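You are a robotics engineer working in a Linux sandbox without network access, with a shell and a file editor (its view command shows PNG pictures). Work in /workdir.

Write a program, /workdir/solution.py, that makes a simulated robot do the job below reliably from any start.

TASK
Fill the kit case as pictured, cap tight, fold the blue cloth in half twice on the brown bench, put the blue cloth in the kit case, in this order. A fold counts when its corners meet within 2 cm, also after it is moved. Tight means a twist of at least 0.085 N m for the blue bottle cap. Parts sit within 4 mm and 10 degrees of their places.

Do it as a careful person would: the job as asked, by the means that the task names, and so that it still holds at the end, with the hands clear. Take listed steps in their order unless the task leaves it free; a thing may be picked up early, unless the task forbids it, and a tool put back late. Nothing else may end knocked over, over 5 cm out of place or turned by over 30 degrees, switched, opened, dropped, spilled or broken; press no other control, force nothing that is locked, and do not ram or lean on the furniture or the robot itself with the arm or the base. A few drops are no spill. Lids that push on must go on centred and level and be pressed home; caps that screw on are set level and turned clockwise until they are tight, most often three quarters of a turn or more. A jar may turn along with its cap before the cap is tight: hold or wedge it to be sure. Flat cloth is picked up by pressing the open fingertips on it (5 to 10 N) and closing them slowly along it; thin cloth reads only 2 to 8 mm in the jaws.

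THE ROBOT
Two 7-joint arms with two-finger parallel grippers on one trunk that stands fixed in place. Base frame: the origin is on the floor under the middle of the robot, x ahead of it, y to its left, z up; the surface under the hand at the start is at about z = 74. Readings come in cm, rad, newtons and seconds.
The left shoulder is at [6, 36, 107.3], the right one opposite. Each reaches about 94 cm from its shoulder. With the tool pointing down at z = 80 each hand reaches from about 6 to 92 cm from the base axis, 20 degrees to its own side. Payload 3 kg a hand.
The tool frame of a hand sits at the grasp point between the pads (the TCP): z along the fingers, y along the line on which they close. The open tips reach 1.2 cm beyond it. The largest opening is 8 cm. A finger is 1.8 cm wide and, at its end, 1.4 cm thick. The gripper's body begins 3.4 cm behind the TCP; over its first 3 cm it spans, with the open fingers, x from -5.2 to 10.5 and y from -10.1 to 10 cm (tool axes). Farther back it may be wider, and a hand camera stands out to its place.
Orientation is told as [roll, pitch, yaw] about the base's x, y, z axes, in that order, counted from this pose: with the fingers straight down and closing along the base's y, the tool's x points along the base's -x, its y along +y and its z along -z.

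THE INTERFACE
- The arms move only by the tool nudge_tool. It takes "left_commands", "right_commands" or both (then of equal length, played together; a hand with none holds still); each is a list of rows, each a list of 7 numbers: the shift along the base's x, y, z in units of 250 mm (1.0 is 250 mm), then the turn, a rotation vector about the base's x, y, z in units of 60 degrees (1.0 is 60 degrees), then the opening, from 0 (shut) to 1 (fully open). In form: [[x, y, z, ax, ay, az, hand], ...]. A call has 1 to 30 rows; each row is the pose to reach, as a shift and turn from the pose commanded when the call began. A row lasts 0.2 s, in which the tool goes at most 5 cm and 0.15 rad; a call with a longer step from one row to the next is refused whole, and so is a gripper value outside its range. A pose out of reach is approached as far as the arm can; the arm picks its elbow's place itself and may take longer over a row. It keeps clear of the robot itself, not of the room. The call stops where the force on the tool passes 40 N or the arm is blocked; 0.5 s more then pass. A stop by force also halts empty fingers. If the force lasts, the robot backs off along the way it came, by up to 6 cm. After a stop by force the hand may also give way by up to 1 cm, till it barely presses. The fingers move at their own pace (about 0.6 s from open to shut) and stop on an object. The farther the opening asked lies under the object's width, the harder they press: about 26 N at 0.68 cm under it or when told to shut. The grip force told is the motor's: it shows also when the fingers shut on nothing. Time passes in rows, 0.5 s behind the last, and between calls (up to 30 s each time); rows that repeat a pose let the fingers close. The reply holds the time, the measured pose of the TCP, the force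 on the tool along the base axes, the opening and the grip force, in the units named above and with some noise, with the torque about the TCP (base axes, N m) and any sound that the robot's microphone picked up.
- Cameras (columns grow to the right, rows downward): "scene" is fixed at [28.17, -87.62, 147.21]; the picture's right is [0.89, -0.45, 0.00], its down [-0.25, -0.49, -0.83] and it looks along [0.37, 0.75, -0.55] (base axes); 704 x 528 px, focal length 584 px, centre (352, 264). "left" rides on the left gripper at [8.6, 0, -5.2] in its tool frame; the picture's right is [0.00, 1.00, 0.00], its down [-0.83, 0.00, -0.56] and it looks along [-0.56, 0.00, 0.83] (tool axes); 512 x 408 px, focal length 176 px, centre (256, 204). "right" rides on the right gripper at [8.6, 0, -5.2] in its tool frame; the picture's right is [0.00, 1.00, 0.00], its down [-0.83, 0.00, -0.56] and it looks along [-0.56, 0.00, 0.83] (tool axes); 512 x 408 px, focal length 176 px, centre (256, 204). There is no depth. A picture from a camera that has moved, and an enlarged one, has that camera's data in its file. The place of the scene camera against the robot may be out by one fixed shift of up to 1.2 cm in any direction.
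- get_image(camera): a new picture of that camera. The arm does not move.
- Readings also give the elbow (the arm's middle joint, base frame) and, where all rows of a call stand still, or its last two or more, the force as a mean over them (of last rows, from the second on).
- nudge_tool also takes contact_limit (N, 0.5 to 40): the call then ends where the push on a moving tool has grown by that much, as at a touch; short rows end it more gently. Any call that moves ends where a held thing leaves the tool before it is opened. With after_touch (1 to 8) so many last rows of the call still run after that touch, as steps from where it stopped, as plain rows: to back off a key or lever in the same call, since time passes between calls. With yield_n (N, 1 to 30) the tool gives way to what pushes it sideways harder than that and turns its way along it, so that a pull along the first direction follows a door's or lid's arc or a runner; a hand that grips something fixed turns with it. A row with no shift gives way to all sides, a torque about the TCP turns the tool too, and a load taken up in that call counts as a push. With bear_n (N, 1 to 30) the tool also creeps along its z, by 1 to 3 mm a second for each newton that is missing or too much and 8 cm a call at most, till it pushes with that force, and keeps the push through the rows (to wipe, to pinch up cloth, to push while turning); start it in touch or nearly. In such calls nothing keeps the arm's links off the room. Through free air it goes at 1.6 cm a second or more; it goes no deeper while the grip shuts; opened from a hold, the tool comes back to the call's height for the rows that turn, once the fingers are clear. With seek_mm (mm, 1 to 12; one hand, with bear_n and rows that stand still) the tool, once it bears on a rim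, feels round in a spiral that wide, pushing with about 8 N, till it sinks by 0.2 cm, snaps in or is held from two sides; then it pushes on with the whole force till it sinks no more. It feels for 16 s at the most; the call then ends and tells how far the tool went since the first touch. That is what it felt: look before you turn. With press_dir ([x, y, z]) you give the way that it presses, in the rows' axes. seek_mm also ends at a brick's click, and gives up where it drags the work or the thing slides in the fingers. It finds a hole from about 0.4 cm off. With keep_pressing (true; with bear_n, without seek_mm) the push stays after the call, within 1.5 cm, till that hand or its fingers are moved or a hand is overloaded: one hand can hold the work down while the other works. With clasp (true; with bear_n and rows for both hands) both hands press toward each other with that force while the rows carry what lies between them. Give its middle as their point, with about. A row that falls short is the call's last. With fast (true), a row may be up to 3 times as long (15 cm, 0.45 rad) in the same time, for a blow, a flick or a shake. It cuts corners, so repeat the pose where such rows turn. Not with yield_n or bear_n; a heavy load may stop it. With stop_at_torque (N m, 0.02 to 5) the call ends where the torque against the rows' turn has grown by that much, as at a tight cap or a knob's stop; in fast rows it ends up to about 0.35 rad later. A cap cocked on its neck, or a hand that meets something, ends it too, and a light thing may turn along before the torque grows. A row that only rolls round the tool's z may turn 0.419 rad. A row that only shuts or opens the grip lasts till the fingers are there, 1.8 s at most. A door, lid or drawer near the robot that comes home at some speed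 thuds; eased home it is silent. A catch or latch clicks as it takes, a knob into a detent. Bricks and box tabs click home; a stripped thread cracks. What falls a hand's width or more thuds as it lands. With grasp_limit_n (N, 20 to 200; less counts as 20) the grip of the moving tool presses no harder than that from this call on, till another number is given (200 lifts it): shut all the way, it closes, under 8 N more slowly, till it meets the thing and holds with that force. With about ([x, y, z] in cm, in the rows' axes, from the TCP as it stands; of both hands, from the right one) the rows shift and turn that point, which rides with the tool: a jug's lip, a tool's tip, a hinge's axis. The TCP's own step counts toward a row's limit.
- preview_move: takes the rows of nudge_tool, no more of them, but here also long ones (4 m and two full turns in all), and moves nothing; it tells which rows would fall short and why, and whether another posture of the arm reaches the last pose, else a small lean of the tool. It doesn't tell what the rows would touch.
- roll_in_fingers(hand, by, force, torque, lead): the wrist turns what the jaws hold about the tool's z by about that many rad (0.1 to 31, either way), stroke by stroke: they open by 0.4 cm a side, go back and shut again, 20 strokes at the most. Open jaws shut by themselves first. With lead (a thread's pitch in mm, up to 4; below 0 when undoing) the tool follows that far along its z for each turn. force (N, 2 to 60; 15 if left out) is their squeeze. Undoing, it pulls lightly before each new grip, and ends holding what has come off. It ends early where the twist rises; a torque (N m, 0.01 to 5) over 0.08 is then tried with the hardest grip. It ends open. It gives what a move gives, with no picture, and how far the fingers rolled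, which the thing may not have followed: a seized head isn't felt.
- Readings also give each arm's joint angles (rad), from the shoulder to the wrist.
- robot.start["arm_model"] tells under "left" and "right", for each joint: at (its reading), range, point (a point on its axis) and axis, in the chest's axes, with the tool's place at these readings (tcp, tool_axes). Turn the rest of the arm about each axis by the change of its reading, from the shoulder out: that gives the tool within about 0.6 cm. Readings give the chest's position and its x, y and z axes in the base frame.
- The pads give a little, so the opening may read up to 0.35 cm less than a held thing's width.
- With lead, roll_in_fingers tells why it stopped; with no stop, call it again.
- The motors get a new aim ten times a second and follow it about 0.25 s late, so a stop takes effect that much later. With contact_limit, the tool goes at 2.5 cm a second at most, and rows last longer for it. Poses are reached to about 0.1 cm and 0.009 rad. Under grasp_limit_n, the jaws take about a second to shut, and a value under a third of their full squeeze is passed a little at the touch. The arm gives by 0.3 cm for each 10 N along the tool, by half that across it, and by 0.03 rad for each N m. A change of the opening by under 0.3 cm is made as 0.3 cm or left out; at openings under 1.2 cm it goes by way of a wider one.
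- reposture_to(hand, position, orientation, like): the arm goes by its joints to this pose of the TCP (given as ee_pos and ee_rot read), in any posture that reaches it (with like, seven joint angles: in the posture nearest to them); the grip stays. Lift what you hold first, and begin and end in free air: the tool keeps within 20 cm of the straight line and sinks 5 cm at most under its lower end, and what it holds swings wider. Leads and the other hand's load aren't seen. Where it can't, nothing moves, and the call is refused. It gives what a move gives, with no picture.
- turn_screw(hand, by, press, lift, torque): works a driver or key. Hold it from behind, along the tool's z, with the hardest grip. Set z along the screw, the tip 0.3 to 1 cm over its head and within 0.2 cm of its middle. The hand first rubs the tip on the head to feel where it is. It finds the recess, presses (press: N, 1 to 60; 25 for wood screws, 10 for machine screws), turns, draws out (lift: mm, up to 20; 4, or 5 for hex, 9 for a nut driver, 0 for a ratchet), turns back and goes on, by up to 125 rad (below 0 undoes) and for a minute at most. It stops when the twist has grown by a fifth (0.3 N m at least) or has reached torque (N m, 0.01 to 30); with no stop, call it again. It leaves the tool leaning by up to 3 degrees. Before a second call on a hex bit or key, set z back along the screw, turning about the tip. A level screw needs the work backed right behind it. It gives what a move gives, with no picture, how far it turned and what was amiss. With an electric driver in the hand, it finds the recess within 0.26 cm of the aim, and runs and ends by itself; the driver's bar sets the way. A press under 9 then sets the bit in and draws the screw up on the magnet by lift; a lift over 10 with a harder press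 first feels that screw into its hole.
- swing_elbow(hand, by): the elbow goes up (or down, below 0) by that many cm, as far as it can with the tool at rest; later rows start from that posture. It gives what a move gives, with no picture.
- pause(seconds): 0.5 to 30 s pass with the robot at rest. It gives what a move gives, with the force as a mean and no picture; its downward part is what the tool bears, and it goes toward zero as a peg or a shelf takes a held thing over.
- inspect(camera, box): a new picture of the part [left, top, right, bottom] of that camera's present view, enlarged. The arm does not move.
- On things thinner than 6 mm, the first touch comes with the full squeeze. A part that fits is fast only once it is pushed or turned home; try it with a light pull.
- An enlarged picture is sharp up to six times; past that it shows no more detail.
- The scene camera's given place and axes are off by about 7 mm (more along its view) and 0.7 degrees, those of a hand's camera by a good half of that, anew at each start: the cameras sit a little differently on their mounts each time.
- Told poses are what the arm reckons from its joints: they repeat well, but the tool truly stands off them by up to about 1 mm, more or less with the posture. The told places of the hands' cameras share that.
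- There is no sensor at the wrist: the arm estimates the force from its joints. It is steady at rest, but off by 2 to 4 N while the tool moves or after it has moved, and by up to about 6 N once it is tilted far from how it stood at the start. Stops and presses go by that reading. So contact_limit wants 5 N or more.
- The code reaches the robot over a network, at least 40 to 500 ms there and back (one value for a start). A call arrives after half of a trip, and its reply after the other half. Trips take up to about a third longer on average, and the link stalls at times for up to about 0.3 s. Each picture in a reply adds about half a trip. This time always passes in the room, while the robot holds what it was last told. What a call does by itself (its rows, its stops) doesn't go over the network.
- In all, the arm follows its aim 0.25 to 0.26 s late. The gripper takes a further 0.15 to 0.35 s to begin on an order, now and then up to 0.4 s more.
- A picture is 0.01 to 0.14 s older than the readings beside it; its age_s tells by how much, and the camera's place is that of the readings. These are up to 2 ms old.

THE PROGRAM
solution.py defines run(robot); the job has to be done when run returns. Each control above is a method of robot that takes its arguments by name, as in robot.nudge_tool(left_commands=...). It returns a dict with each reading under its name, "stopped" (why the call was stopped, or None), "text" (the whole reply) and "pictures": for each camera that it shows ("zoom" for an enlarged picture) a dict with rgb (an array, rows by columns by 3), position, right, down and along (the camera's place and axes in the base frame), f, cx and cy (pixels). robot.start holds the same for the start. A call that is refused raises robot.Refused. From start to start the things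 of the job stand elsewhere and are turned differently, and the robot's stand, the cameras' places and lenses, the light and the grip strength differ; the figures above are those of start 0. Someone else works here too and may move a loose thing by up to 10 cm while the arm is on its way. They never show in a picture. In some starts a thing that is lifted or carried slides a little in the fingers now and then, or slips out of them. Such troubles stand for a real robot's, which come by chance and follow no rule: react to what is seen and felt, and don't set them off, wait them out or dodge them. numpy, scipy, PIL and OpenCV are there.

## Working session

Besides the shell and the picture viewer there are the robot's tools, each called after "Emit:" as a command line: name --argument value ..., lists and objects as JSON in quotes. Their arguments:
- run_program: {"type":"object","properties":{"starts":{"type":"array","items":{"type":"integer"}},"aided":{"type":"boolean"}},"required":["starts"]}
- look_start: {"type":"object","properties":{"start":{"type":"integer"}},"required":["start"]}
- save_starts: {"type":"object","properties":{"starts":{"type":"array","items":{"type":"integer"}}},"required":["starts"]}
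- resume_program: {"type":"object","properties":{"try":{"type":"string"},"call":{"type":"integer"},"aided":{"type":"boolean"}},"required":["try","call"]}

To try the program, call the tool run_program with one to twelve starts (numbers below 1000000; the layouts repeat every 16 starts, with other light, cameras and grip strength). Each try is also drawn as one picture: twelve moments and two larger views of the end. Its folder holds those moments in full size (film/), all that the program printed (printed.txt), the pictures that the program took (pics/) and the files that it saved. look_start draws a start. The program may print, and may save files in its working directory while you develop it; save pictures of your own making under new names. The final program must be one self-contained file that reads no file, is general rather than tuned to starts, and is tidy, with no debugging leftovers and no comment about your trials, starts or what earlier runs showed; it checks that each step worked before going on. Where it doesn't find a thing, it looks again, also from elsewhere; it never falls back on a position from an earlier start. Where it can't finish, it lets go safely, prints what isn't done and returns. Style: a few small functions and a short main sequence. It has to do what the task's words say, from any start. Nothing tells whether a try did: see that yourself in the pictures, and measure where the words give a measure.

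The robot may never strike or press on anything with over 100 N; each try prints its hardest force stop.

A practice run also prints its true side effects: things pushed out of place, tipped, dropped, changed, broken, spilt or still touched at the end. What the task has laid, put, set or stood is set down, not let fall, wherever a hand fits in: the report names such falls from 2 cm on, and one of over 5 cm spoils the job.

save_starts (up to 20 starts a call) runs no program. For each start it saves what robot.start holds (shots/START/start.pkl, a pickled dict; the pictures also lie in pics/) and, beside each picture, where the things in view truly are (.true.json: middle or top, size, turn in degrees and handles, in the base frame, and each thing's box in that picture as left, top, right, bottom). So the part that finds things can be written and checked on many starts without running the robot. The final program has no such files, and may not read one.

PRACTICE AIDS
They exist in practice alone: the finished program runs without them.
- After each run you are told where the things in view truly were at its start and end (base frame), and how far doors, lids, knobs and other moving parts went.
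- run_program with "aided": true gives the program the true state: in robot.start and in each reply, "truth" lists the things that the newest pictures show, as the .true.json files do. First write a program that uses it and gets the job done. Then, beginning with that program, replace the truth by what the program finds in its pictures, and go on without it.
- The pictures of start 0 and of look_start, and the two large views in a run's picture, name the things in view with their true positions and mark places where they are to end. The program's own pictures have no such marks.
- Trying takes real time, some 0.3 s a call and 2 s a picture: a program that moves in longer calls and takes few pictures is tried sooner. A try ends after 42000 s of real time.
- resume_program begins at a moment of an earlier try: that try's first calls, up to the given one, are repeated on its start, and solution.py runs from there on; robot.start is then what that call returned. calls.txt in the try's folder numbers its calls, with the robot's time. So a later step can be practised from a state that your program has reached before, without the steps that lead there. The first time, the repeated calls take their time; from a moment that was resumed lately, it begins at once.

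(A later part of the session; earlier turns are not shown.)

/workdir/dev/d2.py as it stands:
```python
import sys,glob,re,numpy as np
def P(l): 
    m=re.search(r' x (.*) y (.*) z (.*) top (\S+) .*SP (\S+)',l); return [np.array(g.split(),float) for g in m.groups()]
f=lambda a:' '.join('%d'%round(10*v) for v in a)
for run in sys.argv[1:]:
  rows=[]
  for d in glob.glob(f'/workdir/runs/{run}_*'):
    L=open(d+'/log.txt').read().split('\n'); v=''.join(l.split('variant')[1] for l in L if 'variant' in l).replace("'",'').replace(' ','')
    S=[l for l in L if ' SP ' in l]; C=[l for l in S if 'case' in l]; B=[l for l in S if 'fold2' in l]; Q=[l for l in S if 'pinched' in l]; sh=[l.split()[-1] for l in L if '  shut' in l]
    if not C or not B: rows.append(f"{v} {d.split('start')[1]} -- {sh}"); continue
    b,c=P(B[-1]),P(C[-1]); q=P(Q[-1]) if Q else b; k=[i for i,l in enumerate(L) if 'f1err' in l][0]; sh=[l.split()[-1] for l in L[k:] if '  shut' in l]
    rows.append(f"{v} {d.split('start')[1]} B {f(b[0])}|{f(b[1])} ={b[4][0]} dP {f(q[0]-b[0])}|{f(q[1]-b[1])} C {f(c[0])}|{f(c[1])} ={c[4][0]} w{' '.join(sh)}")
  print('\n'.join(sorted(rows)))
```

```bash
cd /workdir; cat > dev/c.sh <<'E'
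cd /workdir; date; python3 dev/d2.py $1 | cut -c1-200; grep -E "${2:-crease}|FAIL|STOP|Trying" runs/$1_*/log.txt | sed 's/runs.[0-9]*_start//; s/.log.txt:[0-9]*//; s/  */ /g' | cut -c1-130
E
sh dev/c.sh 132
```

```text
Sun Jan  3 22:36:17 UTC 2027
{a:5.8} 32 B 12 19 13|4 7 -5 =2.3 dP 0 0 -4|0 -1 -4 C 7 14 7|-1 1 -12 =1.5 w0.27 0.34
{a:5.8} 35 B 6 10 -2|0 -5 -21 =2.5 dP -1 0 -8|1 2 -8 C 5 7 -10|0 -2 -34 =3.7 w0.27 0.78
{a:5.8} 36 B 11 5 -2|6 -16 -26 =3.5 dP -1 -3 -3|-1 -4 -7 C -1 2 -2|2 -30 -41 =4.3 w1.07 u0.26 0.41
{a:5.8} 42 B 2 6 8|2 2 -11 =1.7 dP -1 2 1|1 0 1 C 0 10 8|2 3 -10 =1.5 w0.99 u0.25 0.34
{a:5.8} 44 B 7 0 2|7 -3 -16 =2.4 dP -1 -1 -5|1 2 1 C 1 2 3|0 -16 -27 =2.9 w0.28 0.62
{a:5.8} 45 B 6 7 -1|3 -2 -18 =2.4 dP -3 -2 -8|2 2 -15 C -2 -9 -14|-2 -20 -49 =5.1 w0.26 0.45
{a:6.6} 48 B 21 17 9|1 -14 -15 =3.2 dP -5 -1 -4|3 5 -3 C 12 12 4|1 -17 -27 =3.0 w0.32 0.46
{a:6.6} 51 B -6 3 0|2 2 -16 =2.4 dP 1 1 -3|6 6 2 C -13 -3 -9|-3 -1 -34 =3.6 w0.26 0.59
{a:6.6} 52 B -3 13 15|0 9 -5 =2.1 dP -1 -2 -4|1 0 -3 C -6 3 8|-1 2 -11 =1.9 w0.25 0.43
{a:6.6} 58 B 3 4 -2|0 -4 -10 =1.2 dP 1 0 0|2 1 -3 C 3 5 2|1 -14 -26 =2.7 w0.5 0.55
{a:6.6} 60 B 1 2 4|2 -7 -20 =2.5 dP 0 -1 -1|3 4 6 C -3 -4 -2|0 -13 -26 =2.8 w0.27 0.6
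{a:6.6} 61 B -3 7 10|7 -6 -20 =3.3 dP 0 -1 -7|1 -1 -9 C -9 -1 4|1 -13 -38 =4.2 w0.31 0.38
32 crease #96 [0.53 0.43] w 0.3 v [14.91 15.34 6.26 5.93] z [0.1 0.4 2.2 1.5]
35 crease #94 [0.44 0.47] w 0.27 v [14.91 14.92 6.53 5.52] z [0.1 0.1 2.6 1.1]
36 crease #94 [ 0.49 -0.07] w 0.26 v [15.42 15.83 8.23 5.53] z [0.1 0.3 4.2 0.5]
42 crease #92 [0.22 0.22] w 0.28 v [14.79 14.99 5.08 4.78] z [0.1 0.9 1.1 0.6]
44 crease #91 [0.45 0.51] w 0.28 v [14.72 15.23 5.76 4.86] z [0.1 0.9 2.3 1. ]
45 crease #81 [0.48 0.55] w 0.26 v [14.84 15.24 6.45 5.94] z [0.1 0.3 2.4 1.5]
48 crease #84 [0.29 0.29] w 0.35 v [15.22 15.24 6.74 5.73] z [0.1 0.2 3.1 1.1]
48 STOP #87 stopped in row 2 (left hand): the force on the tool passed its limit at 44 N (the readings are from after the stop) (h
51 crease #94 [0.26 0.18] w 0.26 v [15.09 15.19 5.61 4.72] z [0.1 0.1 1.3 0.6]
51 STOP #97 stopped in row 3 (left hand): the force on the tool passed its limit at 44 N (the readings are from after the stop) (h
52 crease #85 [0.49 0.22] w 0.25 v [14.82 14.82 6.72 6.52] z [0.1 0.2 2.5 2.6]
58 crease #89 [ 1.41 -0.11] w 0.47 v [15.33 15.33 6.71 6.32] z [0.1 0.3 2.7 0.9]
60 crease #85 [0.6 0.21] w 0.27 v [15.3 15.5 5.15 4.53] z [0.1 0.3 1.9 1.3]
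60 STOP #88 stopped in row 2 (left hand): the force on the tool passed its limit at 40 N (the readings are from after the stop) (h
61 crease #83 [0.54 0.55] w 0.31 v [14.81 15.51 4.42 4.32] z [0.1 0.3 2.7 2.6]
61 STOP #86 stopped in row 3 (left hand): the force on the tool passed its limit at 56 N (the readings are from after the stop) (h
61 STOP #90 stopped in row 2 (left hand): the force on the tool passed its limit at 47 N (the readings are from after the stop); t
```

```bash
cd /workdir; ls; ls src dev; wc -l src/*; cat src/a_head.py
```

```text
__pycache__
dev
pics
runs
shots
solution.py
src
start0
tmp
dev:
b.sh
c.sh
col.py
d.py
d2.py
dbc.py
dbg.py
e1.py
e10.py
e11.py
e12.py
e13.py
e14.py
e15.py
e2.py
e3.py
e4.py
e5.py
e6.py
e7.py
e8.py
e9.py
e_cloth_v1.py
e_cloth_v2.py
e_cloth_v3.py
e_cloth_v4.py
e_cloth_v5.py
e_head.py
f1.py
f2.py
f3.py
f4.py
f5.py
f6.py
fallback_100.py
film.py
g1.py
g2.py
grid.py
h0.py
h1.py
h10.py
h11.py
h12.py
h13.py
h14.py
h15.py
h16.py
h17.py
h2.py
h3.py
h4.py
h5.py
h6.py
h7.py
h8.py
h9.py
j.sh
k.sh
l.sh
l8.py
last.py
lastn.py
lib0.py
logs.sh
m.py
mk.py
multi.py
o1.py
o2.py
o3.py
o4.py
o5.py
o6.py
o7.py
off.py
pk.py
pp.py
r.sh
r1.py
sh.py
sheet.py
side.py
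sub.py
t.sh
t1.py
t2.py
t3.py
t4.py
t5.py
ta.py
table.py
v.py
vis.py
vs.py
w1.py
w2.py
w3.py
w4.py
z.py

src:
a_head.py
b_see.py
c_rig.py
d_kit.py
e_cloth.py
z_main.py
  107 src/a_head.py
  220 src/b_see.py
  143 src/c_rig.py
  449 src/d_kit.py
  239 src/e_cloth.py
   29 src/z_main.py
 1187 total
"""Fill the care kit case, fold the blue cloth twice and lay it in the case.

Lengths are in cm and angles in degrees, in the base frame, unless a name says otherwise.
"""
from collections import namedtuple
from contextlib import suppress
from itertools import product

import cv2
import numpy as np
from scipy.optimize import least_squares
from scipy.spatial.distance import cdist
from scipy.spatial.transform import Rotation

X, Y, Z = np.eye(3)
SIDE = {"left": 1, "right": -1}
BENCH, FLOOR, RIM = 74.0, 74.4, 77.0  # heights of the bench top and of the case's floor and rim
TIP = 1.2                             # fingertips beyond the tool point
HOVER = 89.0                          # tool height for close looks and for travel


class Failed(Exception):
    """A step could not be done."""


class Slipped(Failed):
    """A step went wrong in a way that a new attempt can mend."""


# ---------------------------------------------------------------- geometry

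def unit(v):
    return v / np.linalg.norm(v)


def at(p, z):
    return np.array([p[0], p[1], z], float)


def gap(p, q):
    return np.hypot(p[0] - q[0], p[1] - q[1])


def way(angle):
    return np.array([np.cos(np.radians(angle)), np.sin(np.radians(angle)), 0.0])


def bearing(v):
    return np.degrees(np.arctan2(v[1], v[0]))


def spin(axis, angle):
    return Rotation.from_rotvec(np.radians(angle) * axis)


def facing(yaw):
    """Fingers straight down, the camera looking along way(yaw), the jaws closing across it."""
    return spin(Z, yaw) * spin(Y, 180)


def pitch(direction, angle):
    """The turn that tips what is upright toward this direction."""
    return spin(np.cross(Z, direction), angle)


def shoulder(hand):
    return np.array([6.0, 36.0 * SIDE[hand], 0.0])


def azimuth(hand, p):
    return bearing(p - shoulder(hand))


def within_reach(hand, p):
    """The nearest point that is neither too near the shoulder nor too far from it."""
    away = at(p, 0) - shoulder(hand)
    return at(shoulder(hand) + unit(away) * np.clip(np.linalg.norm(away), 30, 82), p[2])


def lathe(*rings):
    """Points on a round body, given as (height, radius) pairs."""
    return np.array([z * Z + r * way(a) for z, r in rings for a in range(0, 360, 10)])


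def block(dx, dy, low, high):
    return np.array([(x, y, z) for x in (-dx, dx) for y in (-dy, dy) for z in (low, high)])


# grip: height of the tool point over the foot; shape: the piece of the thing that has the colour.
Thing = namedtuple("Thing", "width height grip colour shape")
THINGS = {
    "bottle": Thing(3.4, 7.2, 4.4, "white", lathe((4.65, 1.78), (5.05, 1.75), (7.25, 0.92))),
    "cap": Thing(2.45, 1.6, 1.45, "navy", lathe((0.0, 1.21), (1.55, 1.26))),
    "pot": Thing(3.9, 4.3, 4.05, "red", lathe((0.1, 1.99), (3.7, 2.0), (4.3, 1.8))),
    "lid": Thing(4.0, 1.0, 1.4, "white", lathe((0.15, 2.06), (1.02, 2.07))),
    "brush": Thing(1.25, 9.4, 6.5, "black", lathe((7.05, 0.59), (8.7, 0.74), (9.25, 0.58))),
    "foam": Thing(6.0, 2.8, None, "slate", block(2.95, 10.28, 0.4, 2.8)),
}
# Colours along the axis, as (colour, heights), that tell which way a fallen part points.
TAILS = {"bottle": (("white", (0.4, 0.8)), ("blue", (1.8, 2.5, 3.2, 3.9))),
         "brush": (("orange", (0.6, 1.5, 2.5, 3.5, 4.5, 5.2)),)}
# Half circles that show from the side: (height, radius, 0 for the near half or 180 for the far one, colour within).
EDGES = {"bottle": ((0.1, 1.7, 0, "white"), (1.77, 1.72, 0, "blue"), (4.55, 1.72, 0, "white")),
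         "cap": ((0.03, 1.22, 0, "navy"), (1.62, 1.22, 180, "navy")),
         "pot": ((0.05, 1.95, 0, "red"), (3.55, 1.95, 0, "red"), (4.37, 1.7, 0, "red"), (4.33, 1.75, 180, "red")),
         "lid": ((0.0, 2.0, 0, "white"), (1.03, 2.0, 180, "white")),
         "brush": ((0.0, 0.5, 0, "orange"), (6.0, 0.57, 0, "black"), (7.2, 0.6, 0, "black"), (9.4, 0.55, 180, "black"))}
```

```bash
cd /workdir; cat src/e_cloth.py; cat src/z_main.py
```

```text
# ---------------------------------------------------------------- the cloth

CLOTH, BUNDLE, COMPARTMENT = 30.3, (15.8, 15.8), 20.7  # sides of the spread cloth, the folded one and its place in the case
# For so many layers: the jaws' opening, how deep they press, and how high the cloth's edge lies.
PINCHES = {1: (4.5, 0, 0.1), 2: (5, 0.12, 0.3), 4: (8, 0.45, 0.8)}
P = dict(s2=8, ahead=5.3, skew=-2.6, side=0.5, more=-0.8, crease=0.3, gain=1.8, a=5.8, far=1.0, s3=4.5, t3=-1.2, out=0.7)


def area(rim):
    return cv2.contourArea(np.float32(rim[:, :2]))


def cloth_rim(bench, hand, target=None, height=0.1):
    """Points along the cloth's outline as this hand sees it now, taken to lie at this height over the bench."""
    view = bench.rig.look(hand, target, 9)
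    mask = cv2.morphologyEx(np.uint8(view.masks["blue"] & (view.warm < -0.25)), cv2.MORPH_OPEN, np.ones((3, 3)))
    contours = cv2.findContours(mask, cv2.RETR_EXTERNAL, cv2.CHAIN_APPROX_NONE)[0]
    rims = [view.point(contour[:, 0] + 0.5, BENCH + height) for contour in contours]
    rims = [rim for rim in rims if area(rim) > 20 and rim[:, 0].mean() > bench.foam.place[0] - 30]
    if not rims:
        raise Slipped("the cloth is not in sight")
    return max(rims, key=area)


def corner(rim, angle):
    """Where the outermost edges meet at the corner that points along way(angle)."""
    depth = rim @ way(angle)
    near = rim[depth > depth.max() - 3]
    return at(sum(way(a) * (near @ way(a)).max() for a in (angle - 45, angle + 45)), BENCH)


def edge(rim, near, inward):
    """Where a finger that comes along this line first meets the cloth."""
    met = rim[abs((rim - near) @ np.cross(Z, inward)) < 1.3]
    if not len(met):
        raise Slipped("the cloth is not where it was")
    return near + inward * ((met - near) @ inward).min()


Patch = namedtuple("Patch", "middle yaw size rim")


def survey_cloth(bench, near, size, height):
    """Look straight down on the cloth, which should be of about this size; gives the rectangle around it."""
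    rig, z = bench.rig, 82 + 0.8 * max(size)
    rig.choose("right")
    for shift in (0 * X, 0 * X, 0 * X, 12 * Y, 10 * X, -12 * Y, 0 * X):
        rig.travel("right", within_reach("right", at(near + shift + (9 - (z - BENCH) / 4) * X, z)), 0, 8)
        with suppress(Slipped):
            rim = cloth_rim(bench, "right", height=height)
            middle, _, angle = cv2.minAreaRect(np.float32(rim[:, :2]))
            yaw, moved, near = (angle + 45) % 90 - 45, gap(middle, near + shift), at(middle, BENCH)
            sides = np.array([np.ptp(rim @ way(yaw + a)) for a in (0, 90)])
            if moved < 2.5 and abs(sides - size).max() < 3.5:
                return Patch(near, yaw, sides, rim)
    raise Failed("the cloth does not lie as it should")


def tips(point, height, rotation, opening=0):
    """The waypoint that has the fingertips at this height over the point."""
    return at(point, BENCH + height) - TIP * rotation.apply(Z), rotation, opening


def touch(rig, hand, point, rotation, opening):
    """Set the fingertips down lightly; gives the tool's height."""
    rig.move({hand: [(at(point, BENCH + height), rotation, opening) for height in (7.5, 6.5)]})
    rig.go(hand, at(point, BENCH + 2), contact_limit=10)
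    rig.go(hand, at(point, BENCH + 0.7), step=0.1, contact_limit=5)
    if rig.pose(hand)[0][2] > BENCH + 2.2 or gap(rig.pose(hand)[0], point) > 0.7:
        raise Slipped("the fingers cannot get at the cloth")
    return rig.pose(hand)[0][2]


def pinch(rig, hand, outside, inward, rotation, span, depth):
    """One finger pins the cloth while the other sweeps the edge up against it; gives the pinned point."""
    pin, opening = outside + span * inward, span
    z = touch(rig, hand, pin - span / 2 * inward, rotation, span) - depth
    for ease in np.arange(0, 0.2, 0.025):
        closing = [(at(pin - w / 2 * inward, z + ease), rotation, w) for w in np.linspace(opening, 0, 2 + int(2 * opening))]
        if not rig.move({hand: closing}, hold=3, contact_limit=min(14 + 40 * depth, 25)):
            break
        opening = rig.width(hand)
    rig.go(hand, at(pin, z + depth + 0.3), rotation, 0, hold=2)
    return pin


def unjam(rig, hand, thickness):
    """While a kink holds the jaws farther apart than this, let it spring up and shut them a little higher."""
    for _ in range(3):
        if rig.width(hand) > thickness:
            rig.go(hand, opening=rig.width(hand) + 0.5)
            rig.go(hand, rig.aim[hand][0] + 0.35 * Z)
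            rig.go(hand, opening=0)


def catch(bench, hand, near, aim, inward, rotation, layers):
    """Look closely at the cloth and pinch it where aim(rim) says: deeper after a miss, wider if a kink jams the jaws."""
    rig, (span, depth, height) = bench.rig, PINCHES[layers]
    for deeper in (0, 0.04, 0.08, 0.12):
        rig.travel(hand, at(near + 2 * inward, 86), bearing(rotation.apply(-X)), span)
        outside = aim(cloth_rim(bench, hand, near, height))
        if gap(outside, near) > 3.5:
            raise Slipped("the cloth is not where it was")
        pin = pinch(rig, hand, outside, inward, rotation, span, depth + deeper)
        unjam(rig, hand, 0.55 + 0.075 * layers)
        if rig.width(hand) > 0.16:
            return pin
        rig.go(hand, *tips(pin - span / 2 * inward, 1, rotation, span), rows=3, hold=2)
    raise Slipped("the fingers do not catch the cloth")


def keep_cloth(rig, *hands):
    if min(map(rig.width, hands)) < 0.08:
        raise Slipped("the cloth is not in the fingers")


def find_flat_cloth(bench):
    """Find the spread cloth, and slide it away from the robot if its near corners are out of the hands' reach."""
    rig, near = bench.rig, bench.foam.place + (-8, 30, 0)
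    for _ in range(3):
        cloth = survey_cloth(bench, near, (CLOTH, CLOTH), 0.1)
        if all(gap(corner(cloth.rim, cloth.yaw + 135 * k), shoulder(hand)) > 27 for hand, k in SIDE.items()):
            return cloth
        near, point = cloth.middle + 8 * X, cloth.middle + 11 * way(cloth.yaw)
        rig.travel("right", at(point, HOVER), cloth.yaw)
        rig.go("right", at(point + 8 * X, touch(rig, "right", point, facing(cloth.yaw), 8) - 0.1), step=0.5, contact_limit=20)
    raise Failed("the cloth is out of reach")


def fold_toward_robot(bench):
    """Lift the cloth by its near corners, lay its lower half down and bring the upper half back over it."""
    rig, cloth = bench.rig, find_flat_cloth(bench)
    u, v, pins = way(cloth.yaw), way(cloth.yaw + 90), {}
    for hand, k in reversed(SIDE.items()):
        def aim(rim):
            return corner(rim, cloth.yaw + 135 * k) - 0.5 * u - 2.5 * k * v
        pins[hand] = catch(bench, hand, aim(cloth.rim), aim, u, pitch(u, -0.5) * facing(cloth.yaw - 90 * k), 1)

    def both(points, opening=0, **options):
        rig.move({hand: [tips(middle + k * half * way(yaw + 90), height, pitch(way(yaw), lean) * facing(yaw - 90 * k), opening)
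                         for middle, height, yaw, lean in points] for hand, k in SIDE.items()}, **options)
        if not opening:
            keep_cloth(rig, *SIDE)

    start, half, drop = sum(pins.values()) / 2, gap(*pins.values()) / 2, CLOTH - 3
    foot = at((max(bench.foam.place[0] - 24, 28), bench.foam.place[1] + 30.5), BENCH)
    both([(start, 3, cloth.yaw, 0)], step=2.5)
    both([(start + 4 * u, 15, cloth.yaw, 0), (start + 4 * u, drop + 1.5, cloth.yaw, 0), (foot, drop + 1.5, 0, 0)], step=2.5, hold=3)
    both([(foot + 2 * X, drop, 0, 0), (foot + 11 * X, drop - 4, 0, 0), (foot + 24 * X, drop - 17, 0, 0), (foot + 16 * X, 8, 0, 10)], step=2)
    ends = [corner(cloth_rim(bench, hand, foot + 2 * X + k * CLOTH / 2 * Y), 135 * k) for hand, k in SIDE.items()]
    yaw = bearing(ends[0] - ends[1]) - 90 + P['skew']
    end, u = sum(ends) / 2 + P['ahead'] * way(yaw) + P['side'] * Y, way(yaw)
    both([(end + 3 * u, 5.2, yaw, 30), (end, 3.2, yaw, 30)], step=1.5)
    both([(end - 3 * u, 3.2, yaw, 30)], 6, rows=2, hold=2)
    both([(end - 3 * u, 14, yaw, 0)], 6, step=2)
    return sum(ends) / 2 + CLOTH / 4 * u


def near_corners(bench, cloth):
    """The two corners toward the robot, left one first, each seen from straight above."""
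    ends = []
    for angle in (cloth.yaw + 135, cloth.yaw - 135):
        rough = corner(cloth.rim, angle)
        bench.rig.travel("left", at(rough + LENS[0] * way(cloth.yaw), 86), cloth.yaw, 8)
        ends.append(corner(cloth_rim(bench, "left", rough - 3 * way(angle), 0.3), angle))
    return ends


def crease_shortfall(bench, hinge, v):
    """How far the crease still has to roll along v, as the right hand sees it."""
    bench.rig.travel("right", at(hinge - 5.5 * v, 92), bearing(v), 8)
    near = hinge - 5 * np.cross(v, Z)
    return (near - edge(cloth_rim(bench, "right", height=0.3), near, v)) @ v + P['crease']


def turn_over(bench, pin, hinge, v):
    """Swing the pinched edge over the hinge, draw it on along v till the crease lies there, and let it unroll."""
    rig, rotation, radius = bench.rig, facing(bearing(v) - 90), gap(pin, hinge) - 0.5

    def swing(centre, *stages):
        rig.move({"left": [tips(centre - radius * way(angle)[0] * v, 0.45 + radius * way(angle)[1], pitch(v, lean) * rotation)
                           for angle, lean in stages]}, step=1.5)

    swing(hinge, (15, -10), (30, -25), (50, -35), (70, -35), (90, -30))
    keep_cloth(rig, "left")
    swing(hinge + P['more'] * v, (110, -20), (130, -10), (150, 0), (165, 5), (176, 10))
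    end = rig.aim["left"][0] + np.clip(P['gain'] * crease_shortfall(bench, hinge, v), 0, 4) * v
    rig.go("left", end, step=0.5)
    HOOK(bench, hinge, v)
    rig.go("left", end + 2 * v + 0.2 * Z, rotation, 4, rows=4, hold=2)
    rig.move({"left": [tips(end + out * v, height, rotation, 4) for out, height in ((P['a'] - 1, 1.2), (P['a'] - 1, 4), (0, 11))]}, step=1.2)


def fold_leftward(bench, middle):
    """Take both layers at the right end and turn them over onto the left end."""
    rig, cloth = bench.rig, survey_cloth(bench, middle, (CLOTH / 2, CLOTH), 0.3)
    rig.choose("left")
    ends = near_corners(bench, cloth)
    v = unit(ends[0] - ends[1])
    u = np.cross(v, Z)
    hinge, near = sum(ends) / 2 + P['s2'] * u, ends[1] + P['s2'] * u
    pin = catch(bench, "left", near, lambda rim: edge(rim, near, v) - 0.4 * v, v, pitch(v, -1.5) * facing(bearing(u)), 2)
    turn_over(bench, pin, hinge, v)
    return smooth(bench, hinge + CLOTH / 4 * v)


def smooth(bench, middle):
    """Pat the bundle's loose corners down; gives its middle."""
    bundle = survey_cloth(bench, middle, BUNDLE, 0.5)
    point = corner(bundle.rim, bundle.yaw + 135) - 2.8 * way(bundle.yaw + 135)
    bench.rig.move({"right": [tips(point, height, facing(0), 1.5) for height in (7, 5, 4, 3, 2, 1.5)]})
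    bench.rig.go("right", *tips(point, 0.35, facing(0), 1.5), step=0.2, hold=2, contact_limit=8)
    return bundle.middle


def stow(bench, middle):
    """Take the bundle at its last crease, trail its loose edges over the rim and lay it on the case's floor."""
    bench.measure_case()
    rig, yaw, bundle = bench.rig, bench.foam.yaw, survey_cloth(bench, middle, BUNDLE, 0.5)
    u, v, taken = way(bundle.yaw), way(bundle.yaw + 90), facing(bundle.yaw)
    near = corner(bundle.rim, bundle.yaw + 135) + P['s3'] * u - CLOTH / 2 * v
    pin = catch(bench, "right", near, lambda rim: edge(rim, near, v) - P['out'] * v, v, pitch(v, P['t3']) * taken, 4)
    home, trail = bench.foam.place - 13.35 * way(yaw), way(yaw + 90)
    end = home + spin(Z, yaw - bundle.yaw).apply(pin - bundle.middle) - P['far'] * trail

    def over(behind, height, lean, opening=0):
        return tips(end + behind * trail, height, pitch(trail, lean) * facing(yaw), opening)

    rig.move({"right": [tips(pin, 3, taken), tips(pin + 2.5 * v, 11.5, taken), over(16.5, 11.5, 0)]}, step=1.5)
    keep_cloth(rig, "right")
    rig.move({"right": [over(12.5, 6, 0), over(5, 5, 0), over(1, 3, 12), over(0, 2.4, 12)]}, step=1.2)
    rig.go("right", *over(-3, 2.4, 12, 7), rows=4, hold=2)
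    rig.go("right", *over(-3, 12, 0, 7), step=1.5)
    bundle = survey_cloth(bench, home, BUNDLE, 0.9)
    if box_gap(bundle.rim, home, yaw, *[COMPARTMENT / 2] * 3).max() > 1:
        raise Failed("the cloth hangs over the case's rim")
    return bundle


def attempt(step, bench, *arguments):
    """Do a step with the cloth; after a slip, look again and start it over."""
    for _ in range(4):
        try:
            return step(bench, *arguments)
        except Slipped as trouble:
            print(f"Trying again: {trouble}.")
            bench.rig.withdraw()
    raise Failed("the cloth keeps slipping away")


def run(robot):
    rig = Rig(robot)
    undone = ["filling the case", "the first fold", "the second fold", "putting the cloth in the case"]
    try:
        bench = look_around(rig)
        fill_case(bench)
        undone.pop(0)
        middle = attempt(fold_toward_robot, bench)
        undone.pop(0)
        middle = attempt(fold_leftward, bench, middle)
        undone.pop(0)
        attempt(stow, bench, middle)
        print("The job is done.")
    except (Failed, robot.Refused) as reason:
        print(f"Stopped, as {reason}. Not done: {', '.join(undone)}.")
    rig.withdraw()
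```

```bash
cd /workdir; cat src/b_see.py src/c_rig.py
```

```text
# ---------------------------------------------------------------- seeing

RAYS = np.array([way(a)[:2] for a in range(0, 360, 15)]).T


def neutral(rgb):
    """What grey looks like to this camera: the gripper's body if it shows, else as reckoned from the bench's brown."""
    body = np.log(np.median(rgb[-20:-4, 150:360], (0, 1)) + 2)
    tones = np.log(cv2.blur(np.float32(rgb[:255, 96:416]), (5, 5)) + 2).reshape(-1, 3)
    tones = tones[(tones @ (1, 0, -1) > 0.2) & (abs(tones @ (1, -2, 1) + 0.05) < 0.13)]
    warm = tones @ (1, 0, -1)
    reckoned = np.median(tones[abs(warm - np.percentile(warm, 75)) < 0.08], 0) + (0.28, 0.51, 0.76) if len(warm) > 999 else body
    return np.exp(body if np.ptp(body - reckoned) < 0.06 else reckoned)


class View:
    """One picture with its camera; colours are taken relative to grey."""

    def __init__(self, picture, grey, mount):
        self.f, self.centre = picture["f"], np.array([picture["cx"], picture["cy"]])
        self.told = np.array(picture["position"]), np.array([picture[k] for k in ("right", "down", "along")])
        self.remount(mount)
        rgb = (cv2.GaussianBlur(np.float32(picture["rgb"]), (0, 0), 0.9) + 2) / grey
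        red, green, blue = np.moveaxis(np.log(rgb), 2, 0)
        self.warm, self.purple = red - blue, red + blue - 2 * green
        self.brown = (self.warm > 0.3) & (abs(self.purple) < 0.13)
        self.light = rgb[..., 1] / (np.median(rgb[self.brown, 1]) if self.brown.mean() > 0.05 else 0.55)
        self.tone = np.log(self.light) + 0.5j * self.warm
        self.masks = self.classify()

    def remount(self, mount):
        """Apply a correction (shift, then turn in degrees) given in the camera's own axes."""
        self.eye = self.told[0] + mount[:3] @ self.told[1]
        self.axes = Rotation.from_rotvec(np.radians(mount[3:])).as_matrix() @ self.told[1]

    def pixel(self, points):
        local = (points - self.eye) @ self.axes.T
        return self.centre + self.f * local[..., :2] / np.maximum(local[..., 2:], 1e-3)

    def point(self, pixels, z):
        ray = (pixels - self.centre) / self.f @ self.axes[:2] + self.axes[2]
        return self.eye + ray * (z - self.eye[2]) / np.minimum(ray[..., 2:], -1e-3)

    def sample(self, layer, points):
        """The layer's values at these points; nan outside the picture."""
        u, v = np.moveaxis(np.floor(self.pixel(points)).astype(int), -1, 0)
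        inside = (u >= 0) & (v >= 0) & (u < layer.shape[1]) & (v < layer.shape[0])
        return np.where(inside, layer[v * inside, u * inside], np.nan)

    def classify(self):
        warm, purple, light = self.warm, self.purple, self.light
        return {"white": (warm > -0.2) & (warm < 0.27) & (light > 0.9) & (purple < 0.07),
                "black": (warm > -0.3) & (warm < 0.22) & (light < 1.15),
                "slate": (warm > -0.25) & (warm + 0.2 * light < 0.21),
                "navy": (warm < -0.05) & (purple > 0.04) & (light < 1.1),
                "blue": (warm < -0.15) & (purple > -0.3),
                "orange": (warm > 0.64) & (purple < 0.15),
                "red": (warm > 0.05) & ((purple > 0.22) | (purple > 0.07) & (light > 1.3))}

    def outlines(self, colour):
        """The convex outline of each patch of this colour, as evenly spaced pixels."""
        size = 3 + 2 * int((0.3 if colour == "slate" else 0.1) * self.f / (self.eye[2] - BENCH))
        disc = cv2.getStructuringElement(cv2.MORPH_ELLIPSE, (size, size))
        mask = np.uint8(self.masks[colour])
        mask = cv2.morphologyEx(mask, cv2.MORPH_CLOSE if colour == "red" else cv2.MORPH_OPEN, disc)
        for contour in cv2.findContours(mask, cv2.RETR_LIST, cv2.CHAIN_APPROX_SIMPLE)[0]:
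            if cv2.contourArea(contour, oriented=True) < -15:
                hull = cv2.convexHull(contour)[:, 0] + 0.5
                run = np.cumsum(np.linalg.norm(hull - np.roll(hull, 1, 0), axis=1))
                even = np.linspace(0, run[-1], 80, endpoint=False)
                yield np.stack([np.interp(even, run, c, period=run[-1]) for c in hull.T], 1)

    def grain(self, points):
        """The size of a pixel at these points, in cm."""
        return (points.mean(0) - self.eye) @ self.axes[2] / self.f

    def excess(self, outline, points):
        """How far the outline reaches beyond the points' silhouette, in each direction."""
        return ((outline @ RAYS).max(0) - (self.pixel(points) @ RAYS).max(0)) * self.grain(points)

    def misfit(self, outline, points):
        """How far each point of the outline lies outside the points' silhouette."""
        pixels = self.pixel(points)
        hull = pixels[cv2.convexHull(np.float32(pixels), returnPoints=False)[:, 0]]
        normals = (np.roll(hull, -1, 0) - hull) @ [[0, -1], [1, 0]]
        normals /= np.linalg.norm(normals, axis=1, keepdims=True) + 1e-12
        return (outline @ normals.T - (hull * normals).sum(1)).max(1) * self.grain(points)


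# place: the middle of the foot, on the surface; yaw: for a lying part, the way from its foot to its top.
Sighting = namedtuple("Sighting", "error place yaw lying view outline")


def posed(points, place, yaw, lying=False):
    if lying:
        points = spin(Y, 90).apply(points) + points[:, 0].max() * Z
    return spin(Z, yaw).apply(points) + place


def fit(view, name, outline, level=BENCH, heading=None):
    """The pose that best explains the outline: upright, or lying along the heading."""
    shape, lying, yaw = THINGS[name].shape, heading is not None, heading or 0
    middle = posed(shape, level * Z, yaw, lying).mean(0)
    flat = view.point(outline, middle[2])
    start = at((flat.min(0) + flat.max(0)) / 2 - middle, level)
    if abs(view.excess(outline, posed(shape, start, yaw, lying)).mean()) > 0.15 * THINGS[name].width + 0.2:
        return None
    best = least_squares(lambda p: np.r_[view.misfit(outline, posed(shape, at(p, level), yaw + p[2], lying)),
                                         p[2] * (1 if name in TAILS else 0.002)], at(start, 0), loss="soft_l1", f_scale=0.05)
    return Sighting(np.percentile(abs(best.fun), 70), at(best.x, level), yaw + best.x[2], lying, view, outline)


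def headings(view, name, outline, level):
    """The ways in which a fallen part with this outline may point."""
    if name not in TAILS:
        return range(0, 360, 60)
    shape, ways = THINGS[name].shape, np.array([way(a) for a in range(0, 360, 2)])
    head = view.point(outline.mean(0), level + shape[:, 0].max())
    votes = np.mean([np.mean([view.sample(view.masks[colour], head + (z - shape[:, 2].mean()) * ways) == 1 for z in heights], 0)
                     for colour, heights in TAILS[name]], 0)
    return [bearing(ways[votes > 0.7].sum(0))] if votes.max() > 0.7 else []


def plausible(name, seen):
    """Does the outline fit, has it bench or cloth around it, and is a blue label there only on the bottle?"""
    view, thing = seen.view, THINGS[name]
    distance = np.linalg.norm(seen.place - view.eye)
    if seen.error > 0.06 + 0.004 * distance + 0.04 * thing.shape[:, 1].max() or distance > 65:
        return False
    middle = seen.outline.mean(0)
    if name == "brush" and view.sample(view.masks["black"], view.point(middle, BENCH)) != 1:
        return False
    if name == "foam" or seen.lying and name in TAILS:
        return True
    if seen.place[2] > BENCH and name not in TAILS:
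        return seen.error < 0.04 + 0.002 * distance
    label = view.sample(view.masks["blue"], seen.place + lathe((2, 1.6), (3, 1.6))) == 1
    spokes = seen.outline - middle
    ring = view.point(seen.outline + spokes * (0.1 + 2.5 / np.linalg.norm(spokes, axis=1, keepdims=True)), BENCH)
    ground = view.sample(view.brown | (view.warm < -0.3) & (view.purple < 0.12), ring) == 1
    return ground.mean() > 0.45 and label.mean() > 0.1 if name == "bottle" else ground.mean() > 0.7


def sightings(view, name, level=BENCH):
    """For each patch that may be the thing, its likeliest pose."""
    for outline in view.outlines(THINGS[name].colour):
        fits = [fit(view, name, outline, level)]
        if name in TAILS or name != "foam" and not (fits[0] and fits[0].error < 0.04):
            fits += [fit(view, name, outline, level, heading) for heading in headings(view, name, outline, level)]
        fits = [seen for seen in fits if seen and plausible(name, seen)]
        if fits:
            yield min(fits, key=lambda seen: seen.error + 0.03 * seen.lying)


def upside_down(name, seen):
    """Upright, the cap and the lid show a plain top and the pot shows its pale polish."""
    view, thing = seen.view, THINGS[name]
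    rings = [np.median(view.sample(view.light, seen.place + lathe((thing.height, k * thing.width)))) for k in (0.1, 0.3, 0.4, 0.45)]
    return not seen.lying and name not in TAILS and (min(rings) > 0.75 * max(rings)) == (name == "pot")


def spot(view, name, near=None, level=BENCH):
    """The best sighting of the thing in this view, or None."""
    return min(sightings(view, name, level), default=None,
               key=lambda seen: seen.error + (0 if near is None else 0.02 * gap(seen.place, near)))


def lattice(a, b):
    return np.array([i * a + j * b for i in range(-6, 7) for j in range(-6, 7)])


def match(view, edges, pivot, offsets, tilts=(0,)):
    """Of these offsets of a body's foot from the pivot, and tilts about it toward the camera, where its edges show best."""
    toward, scores = bearing(view.eye - pivot), np.zeros((len(tilts), len(offsets)))
    for score, tilt in zip(scores, tilts):
        turn = pitch(way(toward), tilt)
        for height, radius, side, colour in edges:
            spokes = turn.apply([way(toward + side + a) for a in range(-72, 73, 8)])
            arcs = pivot + turn.apply(offsets + height * Z)[:, None] + radius * spokes
            step = sum(np.sign(d) * view.sample(view.tone, arcs + d * spokes) for d in (-0.1, -0.06, -0.02, 0.02, 0.06, 0.1)) / 3
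            within, beyond = (view.sample(view.masks[colour], arcs + d * spokes) == 1 if colour else 1 for d in (-0.2, 0.2))
            score += (np.nan_to_num(np.tanh(2 * abs(step))) * (0.3 + 0.7 * within) + 0.3 * (within > beyond)).mean(1) / len(edges)
        score -= min(abs(tilt), 15) / 300
    i, j = np.unravel_index(scores.argmax(), scores.shape)
    return offsets[j], tilts[i], scores.max()


def see_seat(view, edges, place):
    """Where the upright thing with these edges stands near the place, and how clearly it shows."""
    for step in (0.08, 0.015):
        offset, _, score = match(view, edges, place, lattice(step * X, step * Y))
        place = place + offset
    return place, score


def see_held(view, name, grip, foot):
    """Where the foot of the held part is, and how far the part has swung in the fingers toward the camera."""
    toward, edges = unit(at(view.eye - grip, 0)), EDGES[name]
    offset, tilt, _ = match(view, edges, grip, foot - grip - np.outer(np.arange(-0.5, 3.5, 0.08), Z), range(-50, 51))
    offset, tilt, score = match(view, edges, grip, offset + lattice(0.02 * Z, 0.025 * np.cross(Z, toward)), tilt + np.linspace(-2, 2, 13))
    if score < 0.3:
        return foot, None
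    seen = grip + pitch(toward, tilt).apply(offset)
    return view.point(view.pixel(seen), foot[2]) if abs(seen[2] - foot[2]) < 0.3 else seen, tilt


def solve_mount(name, seen):
    """The camera correction that makes several sightings of one thing agree, and what misfit is left."""
    def residuals(p):
        mount, place, yaw, stretch, blur = p[:6], at(p[6:8], BENCH), p[8], p[9:11], p[11]
        points = posed(THINGS[name].shape * (1 + at(stretch, 0)), place, yaw)
        for s in seen:
            s.view.remount(mount)
        misfits = [s.view.misfit(s.outline, points) + blur * s.view.grain(points) for s in seen]
        return np.r_[np.concatenate(misfits), 0.08 * mount, yaw / 100, 2 * stretch]
    start = np.r_[np.zeros(6), seen[0].place[:2], seen[0].yaw, np.zeros(3)]
    best = least_squares(residuals, start, loss="soft_l1", f_scale=0.03)
    return best.x[:6], np.percentile(abs(best.fun), 85)


# ---------------------------------------------------------------- the robot

LENS, LENS_AXES = (8.6, 0, -5.2), np.array([(0, 1, 0), (-0.83, 0, -0.56), (-0.56, 0, 0.83)])  # hand camera, in tool axes


class Rig:
    """Moves the hands to poses in the base frame and takes pictures with their cameras."""

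    def __init__(self, robot):
        self.robot, self.state = robot, robot.start
        self.aim = {hand: (*self.pose(hand), 8.0) for hand in SIDE}
        self.sounds = ""
        self.mount = {hand: np.zeros(6) for hand in SIDE}
        self.grey = {hand: neutral(robot.start["pictures"][hand]["rgb"]) for hand in SIDE}

    def pose(self, hand):
        turn = Rotation.from_euler("xyz", self.state[hand + "_ee_rot"]) * facing(0)
        return np.array(self.state[hand + "_ee_pos"]), turn

    def yaw(self, hand):
        """The hand's yaw, within the turn that its wrist has."""
        least = azimuth(hand, self.aim[hand][0]) - 135
        return least + (bearing(self.aim[hand][1].apply(Y)) - 90 - least) % 360

    def width(self, hand):
        return self.state[hand + "_width"]

    def sync(self, hand):
        """Take the measured pose as the commanded one; true while the hand presses on nothing."""
        self.aim[hand] = (*self.pose(hand), self.aim[hand][2])

    def move(self, paths, step=4.5, turn=0.14, rows=1, hold=0, **options):
        """Lead each hand through its (position, rotation, opening) points; None keeps a value. Tells of a stop."""
        tracks = {hand: [self.aim[hand]] for hand in paths}
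        for points in zip(*paths.values()):
            legs = [(t[-1], [a if b is None else b for a, b in zip(t[-1], point)])
                    for t, point in zip(tracks.values(), points)]
            count = int(np.ceil(max(max(rows, np.linalg.norm(b[0] - a[0]) / step, (b[1] * a[1].inv()).magnitude() / turn)
                                    for a, b in legs)))
            for track, (a, b) in zip(tracks.values(), legs):
                swing = (b[1] * a[1].inv()).as_rotvec()
                track += [(a[0] + k * (b[0] - a[0]), Rotation.from_rotvec(k * swing) * a[1], a[2] + k * (b[2] - a[2]))
                          for k in np.arange(1, count + 1) / count]
        tracks = {hand: track[1:] + track[-1:] * hold for hand, track in tracks.items()}
        for first in range(0, max(map(len, tracks.values())), 30):
            stopped = self.play({hand: track[first:first + 30] for hand, track in tracks.items()}, options)
            if stopped:
                return stopped
        return ""

    def play(self, tracks, options):
        commands = {}
        for hand, track in tracks.items():
            origin, turned, _ = self.aim[hand]
            commands[hand + "_commands"] = [
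                np.r_[(p - origin) / 25, (r * turned.inv()).as_rotvec() * 3 / np.pi, np.clip(o / 8, 0, 1)].tolist()
                for p, r, o in track]
            self.aim[hand] = track[-1]
        self.state = self.robot.nudge_tool(**commands, **options)
        self.sounds += "".join(line for line in self.state["text"].splitlines() if line.startswith("heard"))
        short = "out of reach" in self.state["text"] and any(np.linalg.norm(self.pose(h)[0] - self.aim[h][0]) > 0.7 for h in tracks)
        if self.state["stopped"] or "out of reach" in self.state["text"]:
            for hand in tracks:
                self.sync(hand)
        return self.state["stopped"] or ("out of reach" if short else "")

    def go(self, hand, position=None, rotation=None, opening=None, **options):
        return self.move({hand: [(position, rotation, opening)]}, **options)

    def travel(self, hand, position, yaw, opening=None):
        """Through free air: up first, then across, then down."""
        self.sync(hand)
        start = self.aim[hand][0]
        high = max(start[2], position[2])
        self.move({hand: [(at(start, max(start[2], min(high, HOVER))), None, None),
                          (within_reach(hand, at((start + position) / 2, high)), facing((self.yaw(hand) + yaw) / 2), None),
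                          (at(position, max(position[2], min(high, HOVER + 4))), facing(yaw), opening),
                          (position, None, None)]}, step=3.5)

    def settle(self, hand, position, rotation):
        """Take out what the last move left of the way to this pose."""
        for _ in range(4):
            self.sync(hand)
            error = self.aim[hand][0] - position + 4 * (self.aim[hand][1].apply(Z) - rotation.apply(Z))
            if np.linalg.norm(error) < 0.035 or self.go(hand, position, rotation, step=1):
                break

    def withdraw(self):
        """Open the fingers a little and lift both hands clear."""
        for hand in SIDE:
            self.sync(hand)
            position = self.aim[hand][0]
            if position[2] < HOVER:
                self.go(hand, opening=min(8, self.width(hand) + 1.5))
                self.go(hand, at(position, HOVER), step=2)

    def wandered(self, hand):
        return abs(self.state[hand + "_joint angles"][2]) > 0.5

    def choose(self, hand):
        """Leave the bench to this hand."""
        for each in SIDE:
            if each != hand or self.wandered(each):
                self.park(each)

    def park(self, hand):
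        """Take the hand out of the other's way, and bring its elbow back up if it has wandered."""
        rest = at(shoulder(hand) + 38 * X + 23 * SIDE[hand] * Y, 100)
        if gap(rest, self.aim[hand][0]) > 1:
            self.travel(hand, rest, 0, 8)
        if self.wandered(hand):
            turn = np.radians(azimuth(hand, rest))
            with suppress(self.robot.Refused):
                self.state = self.robot.reposture_to(hand=hand, position=rest.tolist(), orientation=[0, 0, 0],
                                                     like=[turn, -0.2, 0, 2.5, 0, 0.85, turn])
            self.sync(hand)

    def look(self, hand, target=None, half=7.0):
        """An enlarged picture: around the target, or else of all that lies short of the fingers."""
        box = [96, 0, 416, 255]
        if target is not None:
            position, rotation = self.pose(hand)
            ray = LENS_AXES @ (rotation.inv().apply(target - position) - LENS) - self.mount[hand][:3]
            u, v, w = self.robot.start["pictures"][hand]["f"] * at(ray, half) / max(ray[2], 5)
            w = np.clip(w, 43, 255)
            u, v = np.clip(256 + u, w, 512 - w), np.clip(204 + v, 0.797 * w, 408 - 0.797 * w)
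            box = [int(u - w), int(v - 0.797 * w), int(u + w), int(v + 0.797 * w)]
        return View(self.robot.inspect(camera=hand, box=box)["pictures"]["zoom"], self.grey[hand], self.mount[hand])

    def calibrate(self, hand, name, place, stations):
        """Find how the hand's camera really sits by looking at one thing from stations (yaw, ahead, height)."""
        seen = []
        for yaw, ahead, z in stations:
            yaw = max(yaw, azimuth(hand, place) - 100)
            self.travel(hand, within_reach(hand, at(place + ahead * way(yaw), z)), yaw, 8)
            seen.append(spot(self.look(hand, None if name == "foam" else place + 2 * Z), name, place))
        seen = [s for s in seen if s and not s.lying]
        mount, misfit = solve_mount(name, seen) if len(seen) > 2 else (None, np.inf)
        if misfit < 0.15:
            self.mount[hand] = mount
        return misfit < 0.15 and len(seen) > 3
```

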